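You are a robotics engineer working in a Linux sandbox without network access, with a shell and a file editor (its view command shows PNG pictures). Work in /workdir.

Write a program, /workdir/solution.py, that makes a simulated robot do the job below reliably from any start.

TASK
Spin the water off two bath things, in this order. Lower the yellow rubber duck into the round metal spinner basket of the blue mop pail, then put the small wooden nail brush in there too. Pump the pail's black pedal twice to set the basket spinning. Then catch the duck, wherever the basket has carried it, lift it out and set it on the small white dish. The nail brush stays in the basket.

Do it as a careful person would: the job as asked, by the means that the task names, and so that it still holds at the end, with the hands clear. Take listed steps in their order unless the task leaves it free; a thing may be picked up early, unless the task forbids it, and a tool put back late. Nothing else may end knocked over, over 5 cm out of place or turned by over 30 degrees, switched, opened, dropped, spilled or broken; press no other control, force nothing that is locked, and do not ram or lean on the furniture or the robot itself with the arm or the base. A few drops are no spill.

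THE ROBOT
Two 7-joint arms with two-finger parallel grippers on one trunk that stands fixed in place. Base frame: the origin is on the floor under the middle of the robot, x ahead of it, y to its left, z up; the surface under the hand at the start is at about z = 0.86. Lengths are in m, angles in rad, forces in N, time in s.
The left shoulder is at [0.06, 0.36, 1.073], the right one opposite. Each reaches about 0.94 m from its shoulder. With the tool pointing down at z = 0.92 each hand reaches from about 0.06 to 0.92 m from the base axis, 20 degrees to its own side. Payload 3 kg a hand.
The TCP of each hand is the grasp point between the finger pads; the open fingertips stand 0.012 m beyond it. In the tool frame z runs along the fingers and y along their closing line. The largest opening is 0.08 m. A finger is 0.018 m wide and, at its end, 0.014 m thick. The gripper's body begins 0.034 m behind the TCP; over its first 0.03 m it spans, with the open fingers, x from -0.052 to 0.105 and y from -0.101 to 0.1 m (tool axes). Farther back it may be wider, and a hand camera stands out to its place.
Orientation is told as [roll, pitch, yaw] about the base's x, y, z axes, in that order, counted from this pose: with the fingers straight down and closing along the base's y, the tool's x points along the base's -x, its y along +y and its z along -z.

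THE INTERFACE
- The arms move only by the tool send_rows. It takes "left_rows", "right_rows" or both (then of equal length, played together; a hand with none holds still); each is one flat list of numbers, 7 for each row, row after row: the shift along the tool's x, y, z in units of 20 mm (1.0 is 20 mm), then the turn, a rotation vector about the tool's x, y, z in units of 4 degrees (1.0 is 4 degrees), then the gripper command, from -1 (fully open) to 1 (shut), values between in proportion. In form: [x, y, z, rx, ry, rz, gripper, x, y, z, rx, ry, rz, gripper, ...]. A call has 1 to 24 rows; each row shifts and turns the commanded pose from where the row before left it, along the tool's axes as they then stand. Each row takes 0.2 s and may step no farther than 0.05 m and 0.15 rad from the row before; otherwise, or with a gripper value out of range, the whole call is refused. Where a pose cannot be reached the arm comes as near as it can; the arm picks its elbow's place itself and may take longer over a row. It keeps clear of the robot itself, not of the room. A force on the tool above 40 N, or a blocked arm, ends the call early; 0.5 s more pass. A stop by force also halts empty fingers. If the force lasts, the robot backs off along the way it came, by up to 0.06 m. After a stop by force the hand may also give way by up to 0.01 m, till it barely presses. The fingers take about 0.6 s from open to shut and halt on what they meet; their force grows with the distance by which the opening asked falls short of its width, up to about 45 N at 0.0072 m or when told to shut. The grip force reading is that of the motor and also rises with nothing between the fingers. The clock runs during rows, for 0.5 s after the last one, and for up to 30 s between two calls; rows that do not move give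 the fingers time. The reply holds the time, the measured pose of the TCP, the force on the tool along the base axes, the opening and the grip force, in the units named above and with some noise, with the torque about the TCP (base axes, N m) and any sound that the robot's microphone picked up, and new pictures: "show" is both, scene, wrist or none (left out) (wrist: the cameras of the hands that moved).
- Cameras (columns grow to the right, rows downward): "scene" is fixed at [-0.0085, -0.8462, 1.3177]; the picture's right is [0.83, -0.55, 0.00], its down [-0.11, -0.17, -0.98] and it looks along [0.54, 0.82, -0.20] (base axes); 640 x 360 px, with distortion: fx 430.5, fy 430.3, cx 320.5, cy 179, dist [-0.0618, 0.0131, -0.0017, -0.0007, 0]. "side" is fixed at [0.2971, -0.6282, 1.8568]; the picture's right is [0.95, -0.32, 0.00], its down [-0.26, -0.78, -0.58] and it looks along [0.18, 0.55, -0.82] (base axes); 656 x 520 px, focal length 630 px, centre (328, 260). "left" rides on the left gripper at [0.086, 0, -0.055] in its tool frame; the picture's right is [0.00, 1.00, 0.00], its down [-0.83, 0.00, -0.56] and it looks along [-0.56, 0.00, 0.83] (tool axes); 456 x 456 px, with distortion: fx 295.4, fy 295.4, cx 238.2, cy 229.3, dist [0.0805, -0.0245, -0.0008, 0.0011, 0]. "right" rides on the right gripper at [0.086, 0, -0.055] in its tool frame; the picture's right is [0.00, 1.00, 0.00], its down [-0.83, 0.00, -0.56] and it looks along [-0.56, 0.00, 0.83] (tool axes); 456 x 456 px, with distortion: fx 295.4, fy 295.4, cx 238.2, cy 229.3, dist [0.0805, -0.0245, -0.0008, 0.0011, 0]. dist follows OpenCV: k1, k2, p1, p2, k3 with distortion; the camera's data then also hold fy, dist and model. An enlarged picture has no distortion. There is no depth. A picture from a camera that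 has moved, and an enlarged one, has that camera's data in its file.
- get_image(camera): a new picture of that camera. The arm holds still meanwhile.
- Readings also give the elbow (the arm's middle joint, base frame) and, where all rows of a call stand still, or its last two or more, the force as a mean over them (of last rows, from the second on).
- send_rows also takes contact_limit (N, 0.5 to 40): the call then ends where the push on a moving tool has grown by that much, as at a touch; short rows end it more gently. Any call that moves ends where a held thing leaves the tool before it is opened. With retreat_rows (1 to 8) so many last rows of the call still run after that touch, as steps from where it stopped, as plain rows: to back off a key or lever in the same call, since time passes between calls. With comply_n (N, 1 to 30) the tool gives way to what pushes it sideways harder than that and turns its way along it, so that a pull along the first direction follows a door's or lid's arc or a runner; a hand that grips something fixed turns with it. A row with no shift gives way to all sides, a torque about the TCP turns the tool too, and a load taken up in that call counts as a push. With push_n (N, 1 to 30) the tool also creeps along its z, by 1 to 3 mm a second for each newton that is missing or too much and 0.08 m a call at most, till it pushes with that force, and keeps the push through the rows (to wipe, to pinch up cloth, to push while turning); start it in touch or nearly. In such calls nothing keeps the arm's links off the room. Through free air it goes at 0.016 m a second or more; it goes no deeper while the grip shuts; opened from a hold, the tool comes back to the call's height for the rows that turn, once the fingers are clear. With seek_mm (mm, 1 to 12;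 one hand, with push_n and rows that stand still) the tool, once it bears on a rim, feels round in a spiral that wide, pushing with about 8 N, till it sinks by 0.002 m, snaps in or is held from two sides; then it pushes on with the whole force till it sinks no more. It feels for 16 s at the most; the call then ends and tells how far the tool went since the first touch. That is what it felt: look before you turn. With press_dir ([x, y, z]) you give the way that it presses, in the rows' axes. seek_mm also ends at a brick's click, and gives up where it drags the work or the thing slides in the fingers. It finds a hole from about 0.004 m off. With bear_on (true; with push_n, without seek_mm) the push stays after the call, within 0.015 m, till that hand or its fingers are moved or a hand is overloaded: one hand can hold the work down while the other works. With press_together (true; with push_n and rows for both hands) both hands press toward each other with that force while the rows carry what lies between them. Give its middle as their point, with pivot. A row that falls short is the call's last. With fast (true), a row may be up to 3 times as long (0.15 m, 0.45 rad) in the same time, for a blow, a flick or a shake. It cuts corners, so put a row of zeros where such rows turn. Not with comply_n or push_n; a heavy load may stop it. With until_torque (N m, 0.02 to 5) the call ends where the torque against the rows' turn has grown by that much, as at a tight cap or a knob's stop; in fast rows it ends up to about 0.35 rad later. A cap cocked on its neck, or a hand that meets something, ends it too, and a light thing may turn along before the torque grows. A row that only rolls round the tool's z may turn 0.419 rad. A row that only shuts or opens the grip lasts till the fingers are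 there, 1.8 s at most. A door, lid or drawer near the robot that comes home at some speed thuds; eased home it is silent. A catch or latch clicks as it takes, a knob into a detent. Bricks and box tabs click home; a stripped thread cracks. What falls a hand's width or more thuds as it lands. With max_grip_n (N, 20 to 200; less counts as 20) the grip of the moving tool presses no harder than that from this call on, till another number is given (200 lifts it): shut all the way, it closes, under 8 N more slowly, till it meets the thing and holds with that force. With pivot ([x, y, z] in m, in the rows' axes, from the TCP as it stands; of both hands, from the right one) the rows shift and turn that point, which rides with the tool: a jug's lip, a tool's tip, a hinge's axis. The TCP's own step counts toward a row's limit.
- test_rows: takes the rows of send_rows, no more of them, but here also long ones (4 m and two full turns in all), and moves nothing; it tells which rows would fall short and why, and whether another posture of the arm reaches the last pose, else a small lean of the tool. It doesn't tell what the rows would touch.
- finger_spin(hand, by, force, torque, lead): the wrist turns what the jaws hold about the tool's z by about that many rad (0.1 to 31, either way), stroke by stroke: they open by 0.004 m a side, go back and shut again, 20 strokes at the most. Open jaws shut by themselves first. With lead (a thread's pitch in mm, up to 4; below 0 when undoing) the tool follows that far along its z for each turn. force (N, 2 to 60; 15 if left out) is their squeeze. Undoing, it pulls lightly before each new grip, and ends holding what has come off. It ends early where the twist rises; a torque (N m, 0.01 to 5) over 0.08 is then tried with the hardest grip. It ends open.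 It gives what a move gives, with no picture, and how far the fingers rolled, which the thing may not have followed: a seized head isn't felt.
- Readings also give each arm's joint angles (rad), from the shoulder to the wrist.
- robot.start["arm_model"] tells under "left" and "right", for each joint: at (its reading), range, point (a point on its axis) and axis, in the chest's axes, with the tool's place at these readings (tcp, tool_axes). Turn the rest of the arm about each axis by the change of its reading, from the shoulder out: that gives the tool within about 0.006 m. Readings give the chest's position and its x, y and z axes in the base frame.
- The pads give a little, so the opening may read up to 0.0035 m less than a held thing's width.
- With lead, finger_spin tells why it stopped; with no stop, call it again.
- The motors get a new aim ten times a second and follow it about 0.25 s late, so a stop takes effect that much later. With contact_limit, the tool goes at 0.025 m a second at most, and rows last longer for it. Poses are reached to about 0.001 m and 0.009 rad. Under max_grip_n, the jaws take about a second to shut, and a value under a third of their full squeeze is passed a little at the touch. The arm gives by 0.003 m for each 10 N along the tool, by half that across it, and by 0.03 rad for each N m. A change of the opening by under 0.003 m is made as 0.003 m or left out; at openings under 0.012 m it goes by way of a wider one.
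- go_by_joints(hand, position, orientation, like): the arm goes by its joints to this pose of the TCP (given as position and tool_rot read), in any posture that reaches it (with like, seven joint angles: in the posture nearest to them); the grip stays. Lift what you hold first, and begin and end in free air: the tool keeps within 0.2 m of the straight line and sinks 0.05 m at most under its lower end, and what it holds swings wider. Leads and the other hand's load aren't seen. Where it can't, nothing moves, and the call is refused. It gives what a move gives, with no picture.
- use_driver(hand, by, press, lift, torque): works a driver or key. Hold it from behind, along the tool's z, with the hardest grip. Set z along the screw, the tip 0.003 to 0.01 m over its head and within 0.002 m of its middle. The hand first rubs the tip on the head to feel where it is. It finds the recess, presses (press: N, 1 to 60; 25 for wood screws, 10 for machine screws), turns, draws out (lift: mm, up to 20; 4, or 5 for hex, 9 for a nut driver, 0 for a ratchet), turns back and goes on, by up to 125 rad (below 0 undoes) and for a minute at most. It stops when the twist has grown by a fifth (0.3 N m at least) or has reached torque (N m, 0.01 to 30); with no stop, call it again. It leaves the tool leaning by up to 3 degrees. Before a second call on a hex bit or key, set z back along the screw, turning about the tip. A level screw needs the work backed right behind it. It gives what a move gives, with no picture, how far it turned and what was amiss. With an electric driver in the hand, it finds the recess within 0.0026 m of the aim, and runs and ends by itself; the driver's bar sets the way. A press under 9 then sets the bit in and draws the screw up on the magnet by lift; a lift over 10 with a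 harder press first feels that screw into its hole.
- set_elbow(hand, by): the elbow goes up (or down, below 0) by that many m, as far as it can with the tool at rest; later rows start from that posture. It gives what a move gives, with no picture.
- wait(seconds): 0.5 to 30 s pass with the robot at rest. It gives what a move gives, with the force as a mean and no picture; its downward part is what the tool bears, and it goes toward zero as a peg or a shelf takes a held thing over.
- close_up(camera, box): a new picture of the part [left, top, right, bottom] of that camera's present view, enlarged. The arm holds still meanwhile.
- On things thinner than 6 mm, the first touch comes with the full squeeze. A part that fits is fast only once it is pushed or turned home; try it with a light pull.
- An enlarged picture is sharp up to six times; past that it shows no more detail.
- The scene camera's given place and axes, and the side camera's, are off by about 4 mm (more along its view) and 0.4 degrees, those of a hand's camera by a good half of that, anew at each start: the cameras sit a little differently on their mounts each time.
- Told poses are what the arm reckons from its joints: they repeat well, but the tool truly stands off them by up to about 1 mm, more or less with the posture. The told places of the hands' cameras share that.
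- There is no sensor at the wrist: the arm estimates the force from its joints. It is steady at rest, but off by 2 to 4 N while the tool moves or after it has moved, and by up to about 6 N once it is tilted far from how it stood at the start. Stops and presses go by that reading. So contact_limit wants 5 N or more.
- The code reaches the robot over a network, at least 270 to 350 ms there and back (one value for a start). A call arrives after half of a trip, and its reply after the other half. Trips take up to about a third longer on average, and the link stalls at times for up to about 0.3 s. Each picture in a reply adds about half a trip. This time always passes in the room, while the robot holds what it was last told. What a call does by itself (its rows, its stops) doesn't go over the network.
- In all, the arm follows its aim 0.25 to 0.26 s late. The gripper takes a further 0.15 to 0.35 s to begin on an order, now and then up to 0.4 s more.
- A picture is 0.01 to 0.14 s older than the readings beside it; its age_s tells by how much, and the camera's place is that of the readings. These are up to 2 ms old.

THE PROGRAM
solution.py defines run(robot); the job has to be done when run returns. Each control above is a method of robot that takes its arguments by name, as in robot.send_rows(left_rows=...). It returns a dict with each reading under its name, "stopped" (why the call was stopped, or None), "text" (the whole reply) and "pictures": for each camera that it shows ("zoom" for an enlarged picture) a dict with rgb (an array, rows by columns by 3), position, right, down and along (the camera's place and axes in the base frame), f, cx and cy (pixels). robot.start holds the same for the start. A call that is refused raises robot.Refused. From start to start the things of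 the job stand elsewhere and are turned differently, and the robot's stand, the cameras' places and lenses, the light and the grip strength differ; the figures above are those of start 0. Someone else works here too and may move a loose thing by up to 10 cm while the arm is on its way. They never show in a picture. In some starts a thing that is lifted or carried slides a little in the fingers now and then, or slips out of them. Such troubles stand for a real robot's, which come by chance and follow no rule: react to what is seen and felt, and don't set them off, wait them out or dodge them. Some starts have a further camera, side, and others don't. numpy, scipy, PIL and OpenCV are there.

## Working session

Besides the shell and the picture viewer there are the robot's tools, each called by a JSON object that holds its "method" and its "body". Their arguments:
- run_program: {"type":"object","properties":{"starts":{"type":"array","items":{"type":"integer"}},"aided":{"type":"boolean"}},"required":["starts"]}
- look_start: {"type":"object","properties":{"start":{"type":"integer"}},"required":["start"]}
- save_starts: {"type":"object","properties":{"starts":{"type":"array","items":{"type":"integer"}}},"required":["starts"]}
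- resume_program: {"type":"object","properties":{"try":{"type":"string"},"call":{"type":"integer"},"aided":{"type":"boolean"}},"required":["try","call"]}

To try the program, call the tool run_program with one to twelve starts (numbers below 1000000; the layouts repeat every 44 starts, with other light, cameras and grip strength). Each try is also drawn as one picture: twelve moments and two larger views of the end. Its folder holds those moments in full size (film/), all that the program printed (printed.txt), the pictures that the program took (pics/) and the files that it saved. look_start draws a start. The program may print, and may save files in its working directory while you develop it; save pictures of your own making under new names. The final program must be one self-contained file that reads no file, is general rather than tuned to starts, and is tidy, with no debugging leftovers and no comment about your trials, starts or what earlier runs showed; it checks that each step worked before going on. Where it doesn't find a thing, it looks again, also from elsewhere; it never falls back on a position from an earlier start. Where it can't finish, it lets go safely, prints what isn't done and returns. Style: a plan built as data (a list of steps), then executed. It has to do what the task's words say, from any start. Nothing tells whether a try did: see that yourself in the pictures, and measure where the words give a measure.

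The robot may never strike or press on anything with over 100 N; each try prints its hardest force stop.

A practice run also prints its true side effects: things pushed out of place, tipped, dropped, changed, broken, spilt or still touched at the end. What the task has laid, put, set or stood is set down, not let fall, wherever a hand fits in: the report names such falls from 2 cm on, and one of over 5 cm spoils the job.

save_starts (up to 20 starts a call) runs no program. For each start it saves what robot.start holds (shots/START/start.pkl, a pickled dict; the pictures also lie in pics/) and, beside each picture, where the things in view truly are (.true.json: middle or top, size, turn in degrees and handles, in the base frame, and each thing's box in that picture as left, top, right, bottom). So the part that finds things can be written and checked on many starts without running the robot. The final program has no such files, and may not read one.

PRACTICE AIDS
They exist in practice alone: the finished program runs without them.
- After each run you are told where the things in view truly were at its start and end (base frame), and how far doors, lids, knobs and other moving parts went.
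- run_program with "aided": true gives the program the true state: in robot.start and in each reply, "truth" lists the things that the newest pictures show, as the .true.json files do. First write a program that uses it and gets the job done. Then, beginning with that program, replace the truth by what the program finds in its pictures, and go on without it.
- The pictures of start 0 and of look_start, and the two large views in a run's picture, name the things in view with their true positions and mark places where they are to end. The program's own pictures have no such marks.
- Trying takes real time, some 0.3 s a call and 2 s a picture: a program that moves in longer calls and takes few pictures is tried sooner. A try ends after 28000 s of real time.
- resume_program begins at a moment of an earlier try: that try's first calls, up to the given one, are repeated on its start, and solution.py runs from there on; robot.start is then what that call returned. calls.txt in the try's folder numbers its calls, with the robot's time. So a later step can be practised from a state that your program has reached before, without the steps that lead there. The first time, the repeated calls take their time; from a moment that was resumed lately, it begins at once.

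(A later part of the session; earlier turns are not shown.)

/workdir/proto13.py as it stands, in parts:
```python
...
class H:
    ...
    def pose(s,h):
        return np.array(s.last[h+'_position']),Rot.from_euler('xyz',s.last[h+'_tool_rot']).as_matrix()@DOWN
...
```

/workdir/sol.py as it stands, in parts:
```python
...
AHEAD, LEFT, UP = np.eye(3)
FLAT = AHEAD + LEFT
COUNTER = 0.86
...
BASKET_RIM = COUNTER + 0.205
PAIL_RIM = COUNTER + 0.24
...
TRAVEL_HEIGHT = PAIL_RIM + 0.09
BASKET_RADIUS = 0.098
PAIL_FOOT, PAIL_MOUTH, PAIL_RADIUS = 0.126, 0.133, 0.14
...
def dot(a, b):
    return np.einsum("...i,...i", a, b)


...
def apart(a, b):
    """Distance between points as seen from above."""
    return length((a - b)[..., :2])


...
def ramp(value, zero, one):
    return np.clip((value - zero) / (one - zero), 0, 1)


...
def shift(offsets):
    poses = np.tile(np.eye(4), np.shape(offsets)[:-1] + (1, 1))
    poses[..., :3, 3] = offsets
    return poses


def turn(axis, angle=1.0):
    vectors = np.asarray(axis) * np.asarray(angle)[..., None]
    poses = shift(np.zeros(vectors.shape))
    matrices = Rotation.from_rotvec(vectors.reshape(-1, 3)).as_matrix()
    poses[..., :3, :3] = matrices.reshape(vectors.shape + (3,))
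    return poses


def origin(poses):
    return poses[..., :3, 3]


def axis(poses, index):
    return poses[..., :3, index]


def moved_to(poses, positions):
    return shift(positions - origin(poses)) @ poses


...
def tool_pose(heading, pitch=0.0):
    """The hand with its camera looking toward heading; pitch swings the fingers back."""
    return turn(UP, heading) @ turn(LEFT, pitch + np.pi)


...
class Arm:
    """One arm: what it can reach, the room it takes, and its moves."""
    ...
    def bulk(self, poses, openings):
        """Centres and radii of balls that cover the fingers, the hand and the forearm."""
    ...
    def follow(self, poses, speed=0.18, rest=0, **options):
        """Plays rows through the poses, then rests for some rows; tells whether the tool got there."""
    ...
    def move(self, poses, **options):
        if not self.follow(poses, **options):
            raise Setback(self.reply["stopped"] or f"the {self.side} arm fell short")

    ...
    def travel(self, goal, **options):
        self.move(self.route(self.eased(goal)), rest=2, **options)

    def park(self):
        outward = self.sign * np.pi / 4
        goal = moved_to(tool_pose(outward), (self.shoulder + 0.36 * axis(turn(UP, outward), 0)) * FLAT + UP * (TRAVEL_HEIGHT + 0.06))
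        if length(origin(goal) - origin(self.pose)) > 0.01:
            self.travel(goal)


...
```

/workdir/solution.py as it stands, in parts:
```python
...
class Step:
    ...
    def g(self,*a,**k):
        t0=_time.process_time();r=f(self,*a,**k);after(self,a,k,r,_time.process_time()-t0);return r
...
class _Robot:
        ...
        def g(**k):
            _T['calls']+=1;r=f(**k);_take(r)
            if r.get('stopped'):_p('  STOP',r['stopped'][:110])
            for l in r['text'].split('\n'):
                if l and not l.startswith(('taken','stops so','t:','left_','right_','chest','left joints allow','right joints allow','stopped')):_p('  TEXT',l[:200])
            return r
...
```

```bash
cd /workdir && ls runs/020_start23/pics | grep -v json | tail -32 | tr '\n' ' '; sed -n 1,140p runs/020_start23/printed.txt | cut -c1-200 | grep -v "search\|mount\|track"
```

```text
172_right.png 174_right.png 176_right.png 177_right.png 183_left.png 188_right.png 190_right.png 191_right.png 193_right.png 195_right.png 198_right.png 199_right.png 204_left.png 209_right.png 211_right.png 212_right.png 214_right.png 216_right.png 219_right.png 220_right.png 225_left.png 230_right.png 232_right.png 233_right.png 235_right.png 237_right.png 240_right.png 241_right.png 246_left.png 250_right.png 253_right.png 254_right.png    0.0 #0  look [ 0.78 -0.06  0.98] left c0.7 (0.707 -0.037 1.190) head -15 lean 0.21 span 0.70 tw 1.1 op 0.080
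   9.7 #2  look [ 0.78 -0.05  0.98] right c1.3 (0.746 -0.053 1.190) head 180 lean 0.27 span 0.68 tw 1.9 op 0.080
  29.4 #6 NOTE pail (0.779 -0.052 0.860) yaw 0 up 1.00 ERR -0.9 -2.0 score 0.74 edge 0 0.159
  29.4 #6  pedal 0.56 pedal (0.779 -0.051 0.860) yaw -90 up 1.00 ERR yaw 0.3
  29.4 #6  look [ 0.78 -0.27  0.95] right c0.1 (0.785 -0.268 1.190) head 165 lean 0.12 span 0.69 tw 2.0 op 0.080
  33.0 #7  look [ 0.78 -0.27  0.95] right c0.5 (0.760 -0.302 1.190) head 60 lean 0.03 span 0.69 tw 0.2 op 0.080
  37.6 #8  pedal 0.46 pedal (0.780 -0.051 0.860) yaw -90 up 1.00 ERR yaw 0.2
  37.6 #8 NOTE pail (0.779 -0.052 0.860) yaw -0 up 1.00 ERR -0.9 -2.1 score 0.63 edge 0 0.159
  37.6 #8 NOTE pedal (0.780 -0.051 0.860) yaw -90 up 1.00 ERR yaw 0.2 score 0.46 edge 0 0.159
  37.6 #8  look [0.71 0.36 0.88] left c0.6 (0.684 0.357 1.190) head -0 lean 0.12 span 0.65 tw 0.8 op 0.080
  43.6 #9   swivel 39 right [0.15, -0.81, -0.588, 2.168, -0.419, 1.679, 0.457] [0.7, 0.0, -1.2]
  48.1 #10  look [0.71 0.36 0.88] left c0.3 (0.711 0.386 1.190) head -90 lean 0.12 span 0.65 tw -0.8 op 0.080
  52.6 #11 NOTE dish (0.709 0.362 0.860) yaw 0 up 1.00 ERR 1.5 -2.4 score 0.76 edge 0 0.159
  52.6 #11  look [0.71 0.18 0.88] left c0.0 (0.718 0.201 1.190) head -105 lean 0.12 span 0.67 tw -0.8 op 0.080
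  57.7 #12  look [0.71 0.18 0.88] left c0.2 (0.738 0.171 1.190) head 165 lean 0.12 span 0.67 tw -2.3 op 0.080
  62.6 #13 NOTE brush (0.714 0.177 0.877) yaw 159 up 1.00 ERR 1.9 -1.8 0.0 yaw 0 tilt 0 score 0.73 edge 0 0.159
done: find the things
  62.6 #13  look [0.88 0.26 0.88] left c0.9 (0.761 0.333 1.190) head -30 lean 0.21 span 0.65 tw 0.3 op 0.080
  73.9 #15  look [0.88 0.27 0.88] left c1.1 (0.761 0.195 1.190) head 30 lean 0.21 span 0.68 tw 1.5 op 0.080
  78.2 #16 NOTE duck (0.883 0.265 0.860) yaw -52 up 1.00 ERR 0.5 -2.8 -0.5 yaw 1 tilt 0 score 0.63 edge 0 0.159
  78.2 #16   transfer ('duck', 'pail')  2.8 left c1.1 (0.892 0.253 0.917) head 173 lean 0.30 span 0.69 tw -2.4 op 0.072 > left c1.7 (0.746 -0.043 1.039) head 165 lean 0.30 span 0.67 tw -2.1 op 0.054
  78.2 #16 MOVE ('duck', 'pail') left c1.1 (0.892 0.253 0.917) head 173 lean 0.30 span 0.69 tw -2.4 op 0.072 aside False held [-0.027 -0.011  0.052] 0.4s
  98.3 #19   STOP stopped in row 10 (left hand): the force on the tool changed by as much as was asked; the commanded pose now l
  98.3 #19   off left [0.6 0.5 7.3] 0.020 span 0.700 tw -2.36 [-0.103, 0.962, 0.426, 0.942, -0.414, 0.984, -2.99] [1.4, -0.1, 0.6]
  98.3 #19   swivel -24 left [-0.103, 0.962, 0.426, 0.942, -0.414, 0.984, -2.99] [1.4, -0.1, 0.6]
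lower the duck into the basket: the hand met something on its way down; trying again
 100.9 #20  look [0.88 0.27 0.88] left c1.9 (0.766 0.469 1.190) head -60 lean 0.41 span 0.67 tw -0.4 op 0.080
 106.0 #21  look [0.89 0.26 0.88] left c2.2 (0.763 0.192 1.190) head 30 lean 0.21 span 0.68 tw 1.5 op 0.080
 111.6 #22 NOTE duck (0.884 0.264 0.860) yaw -55 up 1.00 ERR 1.2 -3.7 -0.5 yaw -2 tilt 0 score 0.62 edge 0 0.149
 111.6 #22   transfer ('duck', 'pail')  4.6 left c1.2 (0.891 0.250 0.917) head 20 lean 0.60 span 0.66 tw 1.4 op 0.072 > left c3.4 (0.817 -0.030 1.047) head 15 lean 0.60 span 0.70 tw 1.6 op 0.054
 111.6 #22   transfer ('duck', 'pail') True 2.6 None > None
 111.6 #22 MOVE ('duck', 'pail') left c1.2 (0.891 0.250 0.917) head 20 lean 0.60 span 0.66 tw 1.4 op 0.072 aside False held [0.034 0.016 0.046] 0.6s
 125.4 #24  lower to 0.070 left -0.0008
 129.5 #25  lower to 0.000 left 0.0001
 133.4 #26  fingers (0.0,) 0.0475 16.9
 136.1 #27  in hand 0.31 duck (0.888 0.270 0.884) yaw -51 up 1.00 ERR 2.8 -0.7 -0.8 yaw 4 tilt 2 held [0.0341 0.0162 0.0467]
 139.2 #28  setting left c3.7 (0.817 -0.030 1.047) head 15 lean 0.60 span 0.70 tw 1.6 op 0.064 aside False thing [0.032 0.037 0.129]
 142.7 #29  in hand 0.34 duck (0.802 -0.026 1.132) yaw -58 up 0.99 ERR 1.1 -1.9 0.5 yaw 5 tilt 11 held [0.0352 0.0167 0.0452]
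 142.7 #29  setting left c3.6 (0.817 -0.030 1.047) head 15 lean 0.60 span 0.70 tw 1.6 op 0.064 aside False thing [0.03  0.037 0.13 ]
 150.4 #31  lower to 0.020 left 0.0001
 152.5 #32  lower to -0.001 left 0.0010
 154.8 #33  fingers (0.0635,) 0.0634 0.1
 158.9 #35  look [ 0.78 -0.05  0.98] left c1.2 (0.707 -0.033 1.190) head -15 lean 0.21 span 0.70 tw 1.1 op 0.080
 161.4 #36  look [ 0.78 -0.05  0.98] right c1.3 (0.747 -0.052 1.190) head 180 lean 0.27 span 0.68 tw 1.9 op 0.080
 179.7 #40 NOTE pail (0.779 -0.051 0.860) yaw 1 up 1.00 ERR -0.5 -1.4 score 0.86 edge 0 0.149
 179.7 #40 NOTE duck (0.816 -0.007 0.978) yaw -59 up 1.00 ERR 0.8 -1.4 -0.5 yaw -1 tilt 0 score 0.38 edge 0 0.149
done: lower the duck into the basket
 179.7 #40  look [0.71 0.18 0.88] left c0.7 (0.689 0.184 1.190) head -15 lean 0.12 span 0.68 tw 0.8 op 0.080
 192.7 #42   swivel 39 right [0.15, -0.813, -0.588, 2.171, -0.422, 1.676, 0.461] [0.2, 0.5, -0.6]
 198.1 #43  look [0.71 0.18 0.88] left c0.3 (0.720 0.201 1.190) head -105 lean 0.12 span 0.67 tw -0.8 op 0.080
 203.5 #44 NOTE brush (0.713 0.177 0.877) yaw 159 up 1.00 ERR 1.5 -2.0 -0.0 yaw 0 tilt 0 score 0.74 edge 0 0.149
 203.5 #44   transfer ('brush', 'pail')  2.4 left c0.3 (0.690 0.186 0.893) head -21 lean 0.30 span 0.51 tw 0.7 op 0.058 > left c2.0 (0.755 -0.045 1.038) head 165 lean 0.15 span 0.70 tw -2.1 op 0.054
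 203.5 #44 MOVE ('brush', 'pail') left c0.3 (0.690 0.186 0.893) head -21 lean 0.30 span 0.51 tw 0.7 op 0.058 aside False held [-0.019  0.     0.023] 0.3s
 219.0 #46  lower to 0.070 left -0.0003
 223.1 #47  lower to 0.000 left 0.0002
 226.8 #48  fingers (0.0,) 0.0356 22.0
 229.1 #49  in hand 0.46 brush (0.720 0.178 0.898) yaw 161 up 1.00 ERR 8.0 -4.3 -3.9 yaw 2 tilt 0 held [-0.0258  0.0001  0.0287]
 230.8 #50   STOP stopped in row 3 (left hand): the held thing left the tool; the commanded pose is now the measured one
 230.8 #50   off left [   8.3  -20.  -208.2] 0.007 span 0.568 tw 0.65 [0.056, 0.281, 0.202, 2.046, -0.031, 0.52, -0.101] [1.1, 0.3, 0.7]
put the brush into the basket: stopped in row 3 (left hand): the held thing left the tool; the commanded pose is now the measured one; trying again
 233.4 #51  fingers (0.07,) 0.0706 0.1
 236.1 #52  look [0.72 0.18 0.88] left c0.3 (0.712 0.160 1.190) head 75 lean 0.12 span 0.67 tw 2.4 op 0.080
 240.4 #53  look [0.71 0.19 0.88] left c0.7 (0.733 0.187 1.190) head 165 lean 0.12 span 0.66 tw -2.4 op 0.080
 251.4 #55 NOTE brush (0.707 0.191 0.877) yaw -28 up 1.00 ERR 1.3 -1.1 -0.0 yaw 1 tilt 0 score 0.75 edge 0 0.149
 251.4 #55   transfer ('brush', 'pail')  2.4 left c0.3 (0.685 0.203 0.893) head -28 lean 0.30 span 0.50 tw 0.5 op 0.058 > left c2.0 (0.755 -0.045 1.038) head 165 lean 0.15 span 0.70 tw -2.1 op 0.054
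 251.4 #55 MOVE ('brush', 'pail') left c0.3 (0.685 0.203 0.893) head -28 lean 0.30 span 0.50 tw 0.5 op 0.058 aside False held [-0.019  0.     0.023] 0.3s
 270.1 #58  lower to 0.070 left -0.0002
 274.2 #59  lower to 0.000 left -0.0002
 277.9 #60  fingers (0.0,) 0.0356 21.9
 280.2 #61  in hand 0.44 brush (0.711 0.191 0.898) yaw -28 up 1.00 ERR 7.4 -3.8 -3.6 yaw 1 tilt 1 held [-0.025   0.0002  0.0283]
 283.5 #62  setting left c1.9 (0.757 -0.039 1.044) head 150 lean 0.15 span 0.70 tw -2.4 op 0.052 aside False thing [-0.04   0.023  0.152]
 290.4 #64   swivel -35 left [0.138, 0.777, 0.744, 0.902, -0.571, 1.189, -2.944] [1.6, 0.4, -0.9]
 290.4 #64  in hand 0.49 brush (0.758 -0.038 1.161) yaw 149 up 0.75 ERR -0.7 -0.4 -0.3 yaw -1 tilt 41 held [-0.0204  0.      0.0229]
 290.4 #64  setting left c2.0 (0.757 -0.039 1.038) head 150 lean 0.15 span 0.70 tw -2.4 op 0.052 aside False thing [-0.037  0.021  0.153]
 292.1 #65   swivel -35 left [0.15, 0.785, 0.738, 0.88, -0.576, 1.208, -2.957] [1.1, -0.2, 0.7]
 298.5 #66   swivel -36 left [0.202, 0.941, 0.679, 0.848, -0.564, 1.319, -2.969] [0.7, -0.1, -0.2]
 298.5 #66  lower to 0.020 left -0.0010
 300.5 #67   swivel -35 left [0.195, 0.948, 0.672, 0.881, -0.565, 1.302, -2.964] [1.1, -0.3, 0.3]
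 300.5 #67  lower to -0.001 left 0.0005
 302.9 #68  fingers (0.0516,) 0.0515 0.0
 305.0 #69   swivel -36 left [0.208, 0.927, 0.679, 0.824, -0.553, 1.333, -2.978] [0.9, -0.7, 0.1]
 306.9 #70  look [ 0.78 -0.05  0.98] right c1.3 (0.746 -0.051 1.190) head 180 lean 0.27 span 0.68 tw 1.9 op 0.080
 330.4 #75  look [ 0.78 -0.05  0.98] right c1.1 (0.751 -0.068 1.190) head -150 lean 0.27 span 0.68 tw 2.5 op 0.080
 333.0 #76 NOTE pail (0.780 -0.051 0.860) yaw -0 up 1.00 ERR -0.5 -1.3 score 0.91 edge 0 0.150
 333.0 #76 NOTE brush (0.758 -0.044 0.995) yaw -36 up 1.00 ERR 1.3 -2.9 0.0 yaw 1 tilt 0 score 0.40 edge 0 0.150
done: put the brush into the basket
 333.0 #76 NOTE pail (0.780 -0.051 0.860) yaw -0 up 1.00 ERR -0.5 -1.3 score 0.91 edge 0 0.150
 333.0 #76 NOTE duck (0.816 -0.007 0.978) yaw -58 up 1.00 ERR 1.0 -1.4 -0.5 yaw 0 tilt 0 score 0.56 edge 0 0.150
 333.0 #76 NOTE pail (0.780 -0.051 0.860) yaw -0 up 1.00 ERR -0.5 -1.3 score 0.91 edge 0 0.150
 333.0 #76 NOTE brush (0.758 -0.044 0.995) yaw -36 up 1.00 ERR 1.3 -2.9 0.0 yaw 1 tilt 0 score 0.40 edge 0 0.150
 333.0 #76 NOTE pail (0.780 -0.051 0.860) yaw -0 up 1.00 ERR -0.5 -1.3 score 0.91 edge 0 0.150
 333.0 #76  pedal 0.54 pedal (0.780 -0.051 0.860) yaw -90 up 1.00 ERR yaw 0.3
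 333.0 #76  look [ 0.78 -0.27  0.95] right c0.1 (0.785 -0.265 1.190) head -165 lean 0.12 span 0.69 tw 2.5 op 0.080
 342.2 #77  look [ 0.78 -0.27  0.95] right c0.6 (0.760 -0.301 1.190) head 60 lean 0.03 span 0.69 tw 0.2 op 0.080
 347.8 #78   swivel -49 right [0.663, 0.764, -1.121, 0.984, 0.71, 1.714, -1.244] [0.0, 1.2, -0.7]
 347.8 #78  pedal 0.36 pedal (0.779 -0.050 0.860) yaw -90 up 1.00 ERR yaw 0.2
```

```bash
cd /workdir && python rv.py runs/020_start23 yellow 230 232 235 237 && ls runs/020_start23 runs/020_start23/film && grep -n "230\|232\|235\|237" runs/020_start23/calls.txt | cut -c1-200 | head
```

```text
runs/020_start23:
calls.txt
film
film.png
pics
printed.txt
solution.py

runs/020_start23/film:
00_0s.png
01_29s.png
02_78s.png
03_112s.png
04_150s.png
05_193s.png
06_274s.png
07_348s.png
08_436s.png
09_542s.png
10_751s.png
11_866s.png
50:50 230.8 s send_rows
```

View /workdir/view/a.png

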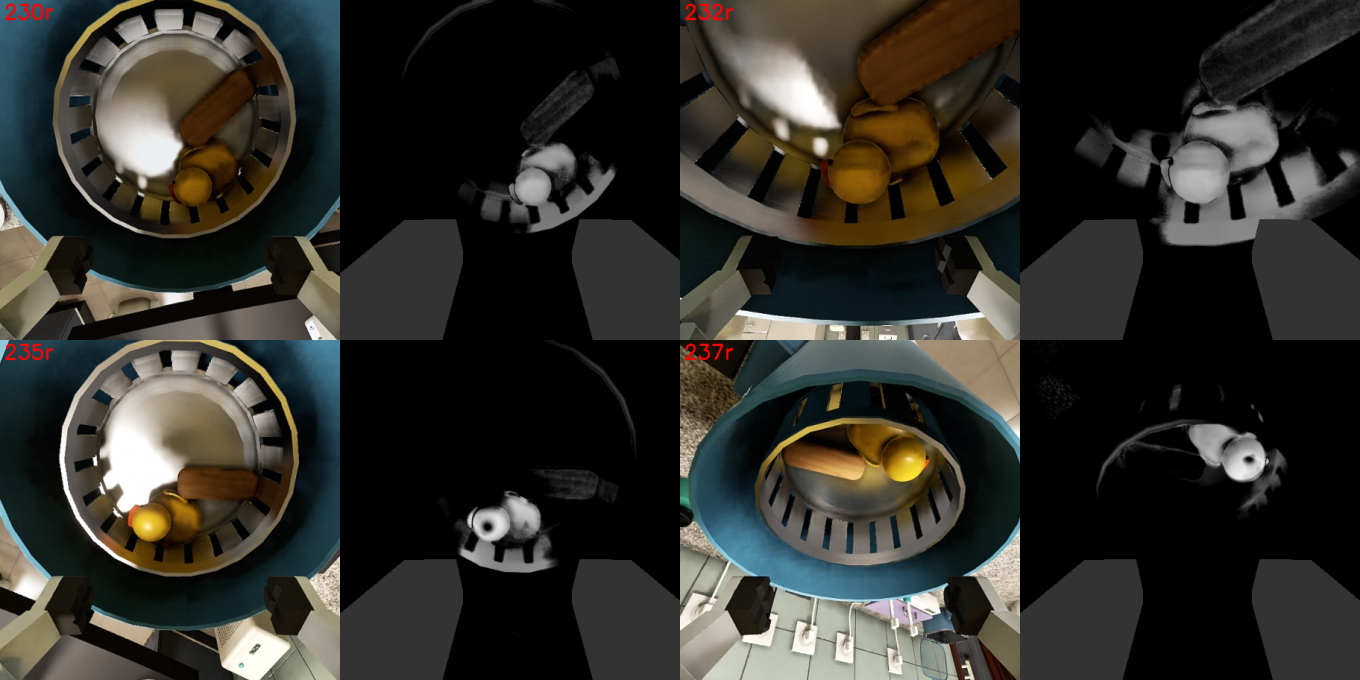

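```bash
cd /workdir && sed -n 141,215p runs/020_start23/printed.txt | cut -c1-200 | grep -v "search\|mount"; sed -n 95,125p runs/020_start23/calls.txt; cat mk.sh build.sh
```

```text
 347.8 #78 NOTE pail (0.779 -0.052 0.860) yaw -1 up 1.00 ERR -1.0 -1.6 score 0.62 edge 0 0.149
 347.8 #78 NOTE pedal (0.779 -0.050 0.860) yaw -90 up 1.00 ERR yaw 0.2 score 0.36 edge 0 0.149
 347.8 #78 PRESS right c1.0 (0.780 -0.301 0.982) head 90 lean 0.30 span 0.64 tw 0.7 op 0.000
 351.6 #79   swivel -41 right [0.382, 0.766, -0.885, 0.843, 0.874, 1.775, -1.759] [-0.9, 1.5, -1.1]
 358.2 #80   swivel -39 right [0.588, 0.777, -0.925, 1.265, 0.894, 1.478, -1.918] [0.1, 0.8, -0.9]
 358.2 #80  lower to 0.070 left 0.0002
 358.2 #80  track 0.41 pedal (0.781 -0.051 0.860) yaw -90 up 1.00 ERR yaw -0.1
 362.0 #81   swivel -39 right [0.609, 0.826, -0.899, 1.347, 0.937, 1.374, -1.958] [-0.2, 0.0, -0.3]
 362.0 #81  lower to 0.010 left -0.0003
 363.8 #82   off right [ 0.1 -4.8 11.6] 0.007 span 0.634 tw 0.77 [0.602, 0.895, -0.85, 1.391, 0.993, 1.279, -2.007] [-6.8, -7.0, 18.7]
 363.8 #82   swivel -39 right [0.602, 0.895, -0.85, 1.391, 0.993, 1.279, -2.007] [-6.8, -7.0, 18.7]
 364.9 #83   swivel -39 right [0.6, 0.902, -0.841, 1.395, 0.997, 1.267, -2.014] [-5.8, -6.4, 21.4]
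 366.5 #84   off right [ -0.4   6.1 -12.8] 0.013 span 0.644 tw 0.73 [0.625, 0.836, -0.89, 1.344, 0.93, 1.365, -1.941] [-0.2, 0.0, -0.3]
 366.5 #84   swivel -39 right [0.625, 0.836, -0.89, 1.344, 0.93, 1.365, -1.941] [-0.2, 0.0, -0.3]
 368.4 #85   off right [ 1.2 -1.3 13.9] 0.012 span 0.634 tw 0.77 [0.602, 0.892, -0.846, 1.388, 0.993, 1.278, -2.012] [-5.5, 0.6, 23.1]
 368.4 #85   swivel -39 right [0.602, 0.892, -0.846, 1.388, 0.993, 1.278, -2.012] [-5.5, 0.6, 23.1]
 369.4 #86   off right [1.5 1.2 3.3] 0.009 span 0.634 tw 0.77 [0.595, 0.902, -0.838, 1.382, 0.995, 1.276, -2.004] [-1.0, 2.4, 25.1]
 369.4 #86   swivel -39 right [0.595, 0.902, -0.838, 1.382, 0.995, 1.276, -2.004] [-1.0, 2.4, 25.1]
 371.1 #87   off right [ -1.8  -1.7 -12.3] 0.016 span 0.644 tw 0.73 [0.628, 0.834, -0.906, 1.356, 0.934, 1.363, -1.958] [0.5, -1.9, 4.0]
 371.1 #87   swivel -39 right [0.628, 0.834, -0.906, 1.356, 0.934, 1.363, -1.958] [0.5, -1.9, 4.0]
 373.8 #88   off right [ 1.   2.6 -5.1] 0.009 span 0.705 tw 0.69 [0.377, 0.782, -0.876, 0.815, 0.864, 1.796, -1.747] [-0.5, 0.3, -1.6]
 373.8 #88   swivel -42 right [0.377, 0.782, -0.876, 0.815, 0.864, 1.796, -1.747] [-0.5, 0.3, -1.6]
 373.8 #88  look [ 0.78 -0.05  0.98] right c1.0 (0.747 -0.043 1.190) head 165 lean 0.27 span 0.70 tw 1.7 op 0.080
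 378.6 #89   swivel -41 right [0.965, 0.759, -0.929, 0.951, 0.45, 1.421, -2.618] [-0.6, 0.5, -0.6]
 384.9 #92  look [ 0.78 -0.05  0.98] right c0.9 (0.750 -0.068 1.190) head -150 lean 0.27 span 0.68 tw 2.5 op 0.080
 387.9 #93  look [ 0.78 -0.05  0.98] right c1.4 (0.726 -0.105 1.190) head 45 lean 0.21 span 0.66 tw -0.4 op 0.080
 395.2 #95   swivel -43 right [1.1, 0.668, -1.175, 1.243, 0.75, 1.443, -0.757] [0.8, 1.6, -0.4]
 395.2 #95 NOTE pail (0.779 -0.051 0.860) yaw -1 up 1.00 ERR -1.1 -1.4 score 0.83 edge 0 0.149
 395.2 #95 NOTE duck (0.722 -0.074 0.978) yaw 109 up 1.00 ERR 0.7 0.5 -0.5 yaw 1 tilt 2 score 0.30 edge 0 0.149
 395.2 #95 NOTE pail (0.779 -0.051 0.860) yaw -1 up 1.00 ERR -0.8 -1.3 score 0.84 edge 0 0.149
 395.2 #95 NOTE brush (0.805 -0.090 0.996) yaw -56 up -0.00 ERR 12.6 8.7 1.0 yaw -1 tilt 0 score 0.31 edge 0 0.149
done: pump the pedal twice and let the basket spin
 395.2 #95 NOTE pail (0.779 -0.051 0.860) yaw -1 up 1.00 ERR -0.8 -1.3 score 0.84 edge 0 0.149
 395.2 #95 NOTE duck (0.720 -0.076 0.978) yaw 105 up 1.00 ERR -0.8 -0.9 -0.5 yaw -3 tilt 2 score 0.29 edge 0 0.149
 395.2 #95   transfer ('duck', 'dish')  inf None > None
 395.2 #95   transfer ('duck', 'dish') True 7.0 right c3.8 (0.717 -0.060 1.035) head -165 lean 0.15 span 0.69 tw 2.2 op 0.072 > right c3.2 (0.701 0.156 0.919) head -15 lean 0.30 span 0.70 tw -1.8 op 0
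 395.2 #95   transfer ('duck', 'dish')  0.7 left c0.1 (0.702 0.155 0.919) head -60 lean 0.00 span 0.59 tw 0.0 op 0.072 > left c0.5 (0.706 0.345 0.923) head -45 lean 0.00 span 0.56 tw 0.0 op 0.054
 395.2 #95 MOVE ('duck', 'dish') right c3.8 (0.717 -0.060 1.035) head -165 lean 0.15 span 0.69 tw 2.2 op 0.072 aside True held [0.008 0.016 0.057] 0.2s
 410.6 #97   swivel -35 right [0.763, 0.826, -0.707, 0.867, 0.508, 1.665, -3.163] [-0.2, 0.2, 0.0]
 410.6 #97  lower to 0.070 left -0.0004
 410.6 #97  track 0.30 duck (0.717 -0.077 0.978) yaw 105 up 1.00 ERR -4.2 -1.9 -0.5 yaw -3 tilt 2
 414.4 #98   STOP stopped in row 3 (right hand): the force on the tool changed by as much as was asked; the commanded pose now l
 414.4 #98   off right [ 3.1 -1.  16.3] 0.004 span 0.686 tw 2.19 [0.815, 0.834, -0.724, 1.005, 0.511, 1.611, -3.19] [1.7, -1.0, 0.8]
 414.4 #98   swivel -34 right [0.815, 0.834, -0.724, 1.005, 0.511, 1.611, -3.19] [1.7, -1.0, 0.8]
set the duck on the dish: the hand met something on its way down; trying again
 416.6 #99  look [ 0.78 -0.05  0.98] left c1.8 (0.727 0.001 1.190) head -45 lean 0.21 span 0.70 tw 0.5 op 0.080
 429.2 #102   swivel 35 right [0.072, -0.768, -0.555, 2.173, -0.375, 1.648, 0.403] [0.5, 1.7, -0.9]
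 438.0 #104   swivel -44 left [-0.014, 0.778, 0.97, 0.929, -0.609, 1.471, -0.07] [0.8, 0.3, 0.1]
 438.0 #104  look [ 0.78 -0.05  0.98] right c1.8 (0.747 -0.044 1.190) head 165 lean 0.27 span 0.70 tw 1.7 op 0.080
 445.5 #106   off left [1.8 1.2 2.6] 0.008 span 0.471 tw 0.79 [-1.337, -0.661, 0.377, 2.169, 0.222, 1.599, -0.248] [0.1, 0.9, 0.2]
 455.4 #108 NOTE pail (0.778 -0.052 0.860) yaw -1 up 1.00 ERR -1.5 -1.5 score 0.87 edge 0 0.148
 455.4 #108 NOTE duck (0.720 -0.076 0.978) yaw 107 up 1.00 ERR -1.2 -1.5 -0.5 yaw -1 tilt 2 score 0.30 edge 0 0.148
 455.4 #108   transfer ('duck', 'dish')  inf None > None
 455.4 #108   transfer ('duck', 'dish') True 9.7 right c6.3 (0.716 -0.061 1.035) head -178 lean 0.15 span 0.69 tw 2.0 op 0.072 > right c3.5 (0.739 -0.476 0.917) head -15 lean 0.15 span 0.57 tw -0.9 op
 455.4 #108   transfer ('duck', 'dish')  inf None > None
 455.4 #108 MOVE ('duck', 'dish') right c6.3 (0.716 -0.061 1.035) head -178 lean 0.15 span 0.69 tw 2.0 op 0.072 aside True held [0.012 0.016 0.056] 0.3s
 464.8 #110   swivel -22 right [0.635, 0.766, -0.44, 0.88, 0.342, 1.637, -2.88] [-0.2, 1.5, -0.4]
 464.8 #110  lower to 0.070 left -0.0006
 464.8 #110  track 0.29 duck (0.717 -0.076 0.978) yaw 107 up 1.00 ERR -3.6 -1.4 -0.5 yaw -1 tilt 2
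 468.1 #111   STOP stopped in row 3 (right hand): the force on the tool changed by as much as was asked; the commanded pose now l
 468.1 #111   off right [ 2.9  0.5 23.2] 0.004 span 0.684 tw 1.97 [0.688, 0.771, -0.487, 0.998, 0.37, 1.587, -2.913] [1.0, 1.4, -0.3]
 468.1 #111   swivel -23 right [0.688, 0.771, -0.487, 0.998, 0.37, 1.587, -2.913] [1.0, 1.4, -0.3]
set the duck on the dish: the hand met something on its way down; trying again
 470.4 #112  look [ 0.78 -0.05  0.98] right c0.9 (0.750 -0.068 1.190) head -150 lean 0.27 span 0.68 tw 2.5 op 0.080
 472.6 #113  look [ 0.78 -0.05  0.98] right c1.4 (0.727 -0.105 1.190) head 45 lean 0.21 span 0.66 tw -0.4 op 0.080
95 395.2 s send_rows
96 406.1 s send_rows
97 410.6 s send_rows
98 414.4 s send_rows
99 416.6 s send_rows
100 422.3 s send_rows
101 428.0 s send_rows
102 429.2 s send_rows
103 435.7 s send_rows
104 438.0 s send_rows
105 444.1 s send_rows
106 445.5 s send_rows
107 451.1 s send_rows
108 455.4 s send_rows
109 460.3 s send_rows
110 464.8 s send_rows
111 468.1 s send_rows
112 470.4 s send_rows
113 472.6 s send_rows
114 478.7 s send_rows
115 479.9 s send_rows
116 487.1 s send_rows
117 491.5 s send_rows
118 495.1 s send_rows
119 497.3 s send_rows
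120 502.9 s send_rows
121 508.0 s send_rows
122 513.6 s send_rows
123 515.0 s send_rows
124 521.0 s send_rows
125 522.5 s send_rows
#!/bin/bash
cd /workdir && ./build.sh && cat sol.py dbg.py > solution.py && python3 -c "import solution"
#!/bin/bash
cd /workdir && cat src/[a-z]_*.py > sol.py
```

```bash
cd /workdir && cat > probe1.py <<'EOF'

def run(robot):
    tr=robot.start['truth'];tr=tr['things'] if isinstance(tr,dict) else tr
    def centre(tr):
        tr=tr['things'] if isinstance(tr,dict) else tr
        return [np.array(x['top']) for x in tr if x['name']=='mop spinner basket' and 'top' in x][0]*FLAT
    c=centre(tr);print('pail',c)
    arms=[Arm(robot,s) for s in('left','right')]
    arms[0].park();a=arms[1]
    def gaps(pose,op):
        ce,ra=a.bulk(pose[None],np.array([op]));ce=ce[0]
        spoke,height=apart(ce,c),ce[:,2]
        share=ramp(height,COUNTER,PAIL_RIM-0.0035)
        wall=np.hypot(spoke-np.interp(share,[0,1],[PAIL_FOOT,PAIL_RADIUS])+0.0035,np.maximum(height-PAIL_RIM+0.0035,0))-0.0035-ra
        basket=np.where(spoke<PAIL_FOOT,np.hypot(np.maximum(BASKET_RADIUS-spoke,0),np.maximum(height-BASKET_RIM,0)),1.0)-ra
        return wall,basket
    head=np.radians(20)
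    a.travel(moved_to(tool_pose(head),c+UP*TRAVEL_HEIGHT))
    P=[]
    for op,z,pitch,d in [(0.0,1.036,0,0),(0.072,1.036,0,0),(0.072,1.055,0,0),(0.0,1.055,0,0),(0.072,1.036,0,90),(0.072,1.036,0,-90),(0.072,1.036,0,45),(0.072,1.036,0,-45),(0.072,1.036,0,180),(0.072,1.036,0,135),
                      (0.072,1.036,0.15,0),(0.072,1.055,0.15,0),(0.072,1.036,0.3,0),(0.072,1.036,0.3,30),(0.0,1.036,0.3,0),(0.072,1.042,-0.15,0),(0.072,1.042,-0.3,0),(0.072,1.042,-0.3,180),(0.072,1.045,0.6,0),(0.072,1.045,0.6,60)]:
        way=axis(turn(UP,head+np.radians(d)),0)
        base=moved_to(tool_pose(head,pitch),c+UP*z)
        if pitch>0.2:base=shift(axis(turn(UP,head),0)*0.05*pitch/0.6)@base
        w,b=gaps(base,op)
        if min(w.min(),b.min())<0.001:print('skip',op,z,pitch,d,w.min(),b.min());continue
        s=0
        while min(g.min() for g in gaps(shift(way*s)@base,op))>0:s+=0.0005
        a.opening=op
        try:
            a.move([shift(UP*0.03)@base],speed=0.1,rest=4)
            s0=max(s-0.018,0)
            if not a.follow([shift(way*s0)@base],contact_limit=6,rest=2):print('early',op,z,pitch,d,origin(a.pose)-c,a.reply['stopped']);continue
            ok=a.follow([shift(way*(s0+0.034))@base],speed=0.0075,contact_limit=5,show='wrist')
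        except Setback as e:print('setback',e);continue
        try:c2=centre(a.reply['truth'])
        except Exception:c2=c
        got=dot(origin(a.pose)-origin(base),way);w,b=gaps(a.pose,op)
        print('op %.3f z %.3f pitch %.2f dir %d: model %.1f got %.1f touched %s | wall %.1f (#%d) basket %.1f (#%d)'%(op,z,pitch,d,s*1e3,got*1e3,not ok,w.min()*1e3,w.argmin(),b.min()*1e3,b.argmin()),'tcp',((origin(a.pose)-c)*1e3).round(1),'moved',((c2-c)*1e3).round(1),a.reply['right_contact_force'],a.reply['right_ft_torque'])
        c=c2
        a.move([shift(-way*0.012)@a.pose],speed=0.05)
EOF
cat sol.py probe1.py > solution.py; python3 -c "import solution"
```

```text
(no output)
```

{"method": "run_program", "body": {"starts": [0], "aided": true}}

```text
start 0: the program ran to its end; ended at 143 s after 54 calls; force stops 0; side effects: none; picture: runs/021_start0/film.png
truly, at the start (base frame, m): rubber duck middle [0.445, 0.009, 0.898], turned 42.0 degrees; mop spinner basket top [0.53, -0.2, 0.978], turned 1.0 degrees; nail brush middle [0.465, 0.137, 0.877], turned -25.0 degrees; mop pail pedal middle [0.53, -0.417, 0.956], turned to -0.0 degrees (shut 0.0, open 42.0); tablet dish middle [0.58, 0.383, 0.867], turned -99.0 degrees; mop spinner basket middle [0.53, -0.2, 1.001], turned to 1.3 degrees (shut 0.0, open 360.0)
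truly, at the end (base frame, m): rubber duck middle [0.445, 0.009, 0.898], turned 42.0 degrees; mop spinner basket top [0.531, -0.2, 0.978], turned 5.0 degrees; nail brush middle [0.465, 0.137, 0.877], turned -25.0 degrees; mop pail pedal middle [0.531, -0.417, 0.956], turned to -0.0 degrees (shut 0.0, open 42.0); tablet dish middle [0.58, 0.383, 0.867], turned -99.0 degrees; mop spinner basket middle [0.531, -0.2, 1.001], turned to 5.3 degrees (shut 0.0, open 360.0); spin mop pail middle [0.531, -0.21, 0.98], turned 0.0 degrees; powder brush middle [0.7, -0.179, 0.875], turned -90.0 degrees; rechargeable battery middle [0.72, -0.045, 0.884], turned -90.0 degrees; gel polish middle [0.72, -0.34, 0.895], turned -90.0 degrees; rechargeable battery middle [0.72, 0.01, 0.884], turned -90.0 degrees; brush washer switch middle [0.832, -0.173, 0.896], slid to 0.0 (shut 0.0, open 0.014); toothbrush button middle [0.708, 0.1, 0.945], slid to -0.0 (shut 0.0, open 0.004); electric toothbrush middle [0.725, 0.1, 0.966], turned -90.0 degrees; brush washer middle [0.876, -0.18, 0.902], turned -90.0 degrees; brush washer disc middle [0.89, -0.18, 0.896], turned to -0.0 degrees (shut 0.0, open 360.0)
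truly, parts that move: mop pail pedal turns from 0 (shut) to 42 (open) degrees: -0 at the start, -0 to -0 on the way, -0 at the end; mop spinner basket turns from 0 (shut) to 360 (open) degrees: 1.3 at the start, 1.3 to 2.6 on the way, 2 at the end; brush washer switch slides from 0 (shut) to 14 (open) mm: 0 at the start, 0 to 0 on the way, 0 at the end; toothbrush button slides from 0 (shut) to 4 (open) mm: -0 at the start, -0 to -0 on the way, -0 at the end; brush washer disc turns from 0 (shut) to 360 (open) degrees: -0 at the start, -0 to -0 on the way, -0 at the end; battery drawer slides from 0 (shut) to 370 (open) mm: 0 at the start, 0 to 0 on the way, 0 at the end; mop spinner basket turns from 0 (shut) to 360 (open) degrees: 2 at the start, 2 to 5.7 on the way, 5.3 at the end; polish mixer cup turns from 0 (shut) to 360 (open) degrees: -0 at the start, -0 to -0 on the way, -0 at the end
.12]
op 0.072 z 1.055 pitch 0.00 dir 0: model 74.0 got 64.5 touched True | wall 5.9 (#16) basket 8.3 (#4) tcp [  60.7   21.8 1055.2] moved [0. 0. 0.] [-0.6, -0.4, 0.4] [-0.04, -0.09, -0.05]
op 0.000 z 1.055 pitch 0.00 dir 0: model 74.0 got 74.8 touched True | wall -0.7 (#6) basket 11.7 (#1) tcp [  70.3   25.5 1056.5] moved [0. 0. 0.] [0.8, 2.1, 0.8] [-0.33, 0.01, 0.11]
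op 0.072 z 1.036 pitch 0.00 dir 90: model 31.0 got 29.8 touched True | wall 0.8 (#27) basket 5.1 (#15) tcp [ -10.8   27.8 1035.9] moved [0. 0. 0.] [0.6, 0.6, -0.2] [-0.02, 0.08, 0.15]
op 0.072 z 1.036 pitch 0.00 dir -90: model 31.0 got 28.8 touched True | wall 1.8 (#6) basket 5.7 (#7) tcp [  10.7  -26.8 1036.3] moved [0. 0. 0.] [-1.6, 1.0, -0.2] [-0.18, -0.13, -0.09]
op 0.072 z 1.036 pitch 0.00 dir 45: model 36.5 got 39.6 touched True | wall -2.2 (#16) basket 3.7 (#5) tcp [  18.2   35.2 1036.3] moved [0. 0. 0.] [-0.2, -0.3, 1.2] [-0.02, -0.13, 0.06]
op 0.072 z 1.036 pitch 0.00 dir -45: model 36.5 got 34.9 touched True | wall 1.3 (#6) basket 4.7 (#17) tcp [  31.8  -14.4 1036.1] moved [1. 0. 0.] [0.4, 1.0, 1.4] [-0.42, -0.08, -0.07]
op 0.072 z 1.036 pitch 0.00 dir 180: model 21.5 got 25.5 touched True | wall -4.2 (#42) basket 4.9 (#27) tcp [ -23.8   -9.2 1036. ] moved [-1.  0.  0.] [0.3, 0.5, -0.4] [-0.1, -0.07, 0.11]
op 0.072 z 1.036 pitch 0.00 dir 135: model 28.0 got 33.1 touched True | wall -4.1 (#42) basket 5.0 (#16) tcp [ -29.8   14.3 1036.2] moved [0. 0. 0.] [-0.3, -0.6, 1.2] [0.02, 0.06, 0.06]
op 0.072 z 1.036 pitch 0.15 dir 0: model 66.0 got 54.6 touched True | wall 6.4 (#16) basket 2.4 (#6) tcp [  51.2   19.1 1035.4] moved [1. 0. 0.] [-0.6, -1.9, 2.1] [0.09, -0.1, -0.04]
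op 0.072 z 1.055 pitch 0.15 dir 0: model 67.5 got 61.1 touched True | wall 3.8 (#16) basket 8.1 (#5) tcp [  57.4   21.  1055.2] moved [0. 0. 0.] [0.8, -0.8, -0.5] [-0.13, 0.03, 0.02]
skip 0.072 1.036 0.3 0 0.0194328379022234 0.0001689304766621172
skip 0.072 1.036 0.3 30 0.0194328379022234 0.0001689304766621172
skip 0.0 1.036 0.3 0 0.0194328379022234 0.0001689304766621172
op 0.072 z 1.042 pitch -0.15 dir 0: model 73.0 got 63.2 touched True | wall 8.5 (#16) basket 6.8 (#5) tcp [  59.    22.7 1040.9] moved [0. 0. 0.] [-1.8, 3.6, 1.1] [-0.45, -0.04, -0.1]
skip 0.072 1.042 -0.3 0 0.004686169965205322 -0.009499946806356109
skip 0.072 1.042 -0.3 180 0.004686169965205322 -0.009499946806356109
skip 0.072 1.045 0.6 0 -0.005461554883767962 -0.007720963391216289
skip 0.072 1.045 0.6 60 -0.005461554883767962 -0.007720963391216289
```

```bash
cd /workdir && cat runs/021_start0/printed.txt | head -4; ls runs/021_start0/pics runs/021_start0/film | head -60 | tr '\n' ' '
```

```text
pail [ 0.53 -0.2   0.  ]
op 0.000 z 1.036 pitch 0.00 dir 0: model 72.0 got 62.6 touched True | wall 5.6 (#16) basket 4.3 (#17) tcp [  58.6   22.1 1035.5] moved [0. 0. 0.] [2.4, -0.9, 0.2] [0.08, 0.11, 0.15]
op 0.072 z 1.036 pitch 0.00 dir 0: model 69.5 got 59.7 touched True | wall 6.7 (#16) basket 4.6 (#16) tcp [  55.7   21.4 1036. ] moved [0. 0. 0.] [-2.2, 1.9, 0.1] [-0.21, -0.14, -0.12]
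op 0.072 z 1.055 pitch 0.00 dir 0: model 74.0 got 64.5 touched True | wall 5.9 (#16) basket 8.3 (#4) tcp [  60.7   21.8 1055.2] moved [0. 0. 0.] [-0.6, -0.4, 0.4] [-0.04, -0.09, -0.05]
runs/021_start0/film: 00_0s.png 01_15s.png 02_27s.png 03_41s.png 04_56s.png 05_69s.png 06_81s.png 07_91s.png 08_106s.png 09_121s.png 10_135s.png 11_143s.png  runs/021_start0/pics: 000_left.json 000_left.png 000_right.json 000_right.png 000_scene.json 000_scene.png 000_side.json 000_side.png 007_right.json 007_right.png 012_right.json 012_right.png 018_right.json 018_right.png 023_right.json 023_right.png 029_right.json 029_right.png 034_right.json 034_right.png 040_right.json 040_right.png 046_right.json 046_right.png 051_right.json 051_right.png 057_right.json 057_right.png 062_right.json 062_right.png 068_right.json 068_right.png 073_right.json 073_right.png 
```

```bash
cd /workdir && cut -c1-200 runs/020_start6/printed.txt | grep -v "search\|mount\|swivel" | sed -n 28,62p; ls runs/020_start6/pics | grep png | tr '\n' ' ' | cut -c1-900
```

```text
 102.4 #20  in hand 0.51 duck (0.630 0.039 0.883) yaw -94 up 1.00 ERR -0.2 1.3 -2.5 yaw 2 tilt 0 held [-0.0165  0.0045  0.0595]
 105.5 #21  setting right c0.8 (0.733 -0.172 1.038) head 60 lean 0.00 span 0.63 tw -0.0 op 0.057 aside False thing [0.008 0.044 0.119]
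 108.7 #22  in hand 0.56 duck (0.737 -0.165 1.129) yaw -102 up 1.00 ERR 0.1 2.6 -4.5 yaw 2 tilt 1 held [-0.0165  0.0047  0.0609]
 108.7 #22  track 0.82 pail (0.730 -0.199 0.860) yaw 0 up 1.00 ERR -0.5 0.7
 108.7 #22  setting right c0.7 (0.733 -0.172 1.040) head 60 lean 0.00 span 0.64 tw -0.0 op 0.057 aside False thing [0.007 0.044 0.119]
 116.7 #24  lower to 0.020 left -0.0001
 118.9 #25  lower to -0.001 left -0.0003
 121.1 #26  fingers (0.0574,) 0.0574 0.0
 124.9 #28  look [ 0.73 -0.2   0.98] right c0.1 (0.731 -0.198 1.190) head 60 lean 0.12 span 0.70 tw 0.0 op 0.080
 126.6 #29  look [ 0.73 -0.2   0.98] right c0.2 (0.728 -0.198 1.190) head 150 lean 0.12 span 0.66 tw 1.6 op 0.080
 130.9 #30 NOTE pail (0.728 -0.199 0.860) yaw -1 up 1.00 ERR -1.6 0.6 score 0.89 edge 0 0.158
 130.9 #30 NOTE duck (0.736 -0.154 0.978) yaw -102 up 1.00 ERR -1.6 0.6 -0.5 yaw 3 tilt 0 score 0.51 edge 0 0.158
done: lower the duck into the basket
 130.9 #30  look [ 0.73 -0.01  0.88] right c0.3 (0.711 -0.010 1.190) head 180 lean 0.27 span 0.67 tw 1.9 op 0.080
 135.4 #31  look [ 0.73 -0.01  0.88] right c0.8 (0.660 -0.031 1.190) head 15 lean 0.03 span 0.67 tw -1.0 op 0.080
 144.2 #33 NOTE brush (0.732 -0.011 0.877) yaw 3 up 1.00 ERR 0.7 0.9 0.0 yaw -0 tilt 0 score 0.62 edge 0 0.158
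 144.2 #33   transfer ('brush', 'pail')  4.7 right c2.2 (0.707 -0.012 0.893) head -42 lean 0.45 span 0.62 tw -2.2 op 0.080 > right c2.5 (0.727 -0.235 1.038) head -75 lean 0.00 span 0.61 tw -2.3 op 0.0
 144.2 #33   transfer ('brush', 'pail') True 2.7 None > None
 144.2 #33 MOVE ('brush', 'pail') right c2.2 (0.707 -0.012 0.893) head -42 lean 0.45 span 0.62 tw -2.2 op 0.080 aside False held [-0.015  0.007  0.025] 0.5s
 159.5 #35  lower to 0.070 left -0.0002
 159.5 #35  track 0.11 brush (0.757 -0.033 0.877) yaw 3 up 1.00 ERR -51.3 -2.7 0.0 yaw 0 tilt 0
put the brush into the basket: the brush is no longer where it was; trying again
 162.5 #36  look [ 0.73 -0.01  0.88] right c1.3 (0.660 0.008 1.190) head -15 lean 0.03 span 0.69 tw -1.6 op 0.080
 165.0 #37  look [ 0.81 -0.03  0.88] left c2.2 (0.735 0.093 1.190) head -60 lean 0.21 span 0.68 tw 0.1 op 0.080
 180.2 #41 NOTE brush (0.807 -0.030 0.877) yaw 3 up 1.00 ERR -0.5 -0.2 0.0 yaw 0 tilt 0 score 0.58 edge 0 0.158
 180.2 #41   transfer ('brush', 'pail')  inf None > None
 180.2 #41   transfer ('brush', 'pail') True inf None > None
put the brush into the basket: no safe grip on the brush was found; trying again
 180.2 #41  look [ 0.81 -0.03  0.88] left c2.4 (0.747 0.197 1.190) head -75 lean 0.41 span 0.65 tw -0.3 op 0.080
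 183.7 #42  look [ 0.81 -0.03  0.88] left c2.6 (0.667 -0.030 1.190) head -0 lean 0.21 span 0.67 tw 1.3 op 0.080
 189.3 #43 NOTE brush (0.808 -0.030 0.877) yaw -178 up 1.00 ERR 0.4 0.3 0.0 yaw -1 tilt 0 score 0.67 edge 0 0.158
 189.3 #43   transfer ('brush', 'pail')  inf None > None
 189.3 #43   transfer ('brush', 'pail') True inf None > None
put the brush into the basket: no safe grip on the brush was found; trying again
 189.3 #43  look [ 0.81 -0.03  0.88] left c2.5 (0.672 0.007 1.190) head -15 lean 0.21 span 0.65 tw 1.0 op 0.080
000_left.png 000_right.png 000_scene.png 000_side.png 003_right.png 004_right.png 006_right.png 007_right.png 012_left.png 014_left.png 015_left.png 017_left.png 019_left.png 021_left.png 025_right.png 028_right.png 030_right.png 033_right.png 035_right.png 038_right.png 045_right.png 046_right.png 048_right.png 051_right.png 053_right.png 056_right.png 061_left.png 062_left.png 064_left.png 065_left.png 066_left.png 068_left.png 069_left.png 070_left.png 072_left.png 073_left.png 074_left.png 076_left.png 077_left.png 078_left.png 079_left.png 081_left.png 082_left.png 083_left.png 085_left.png 086_left.png 087_left.png 
```

View /workdir/runs/020_start6/film/11_*.png

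```text
The path /workdir/runs/020_start6/film/11_*.png does not exist. Please provide a valid path.
```

```bash
cd /workdir && python rv.py runs/020_start6 bare 45 46 62 64
```

```text
(no output)
```

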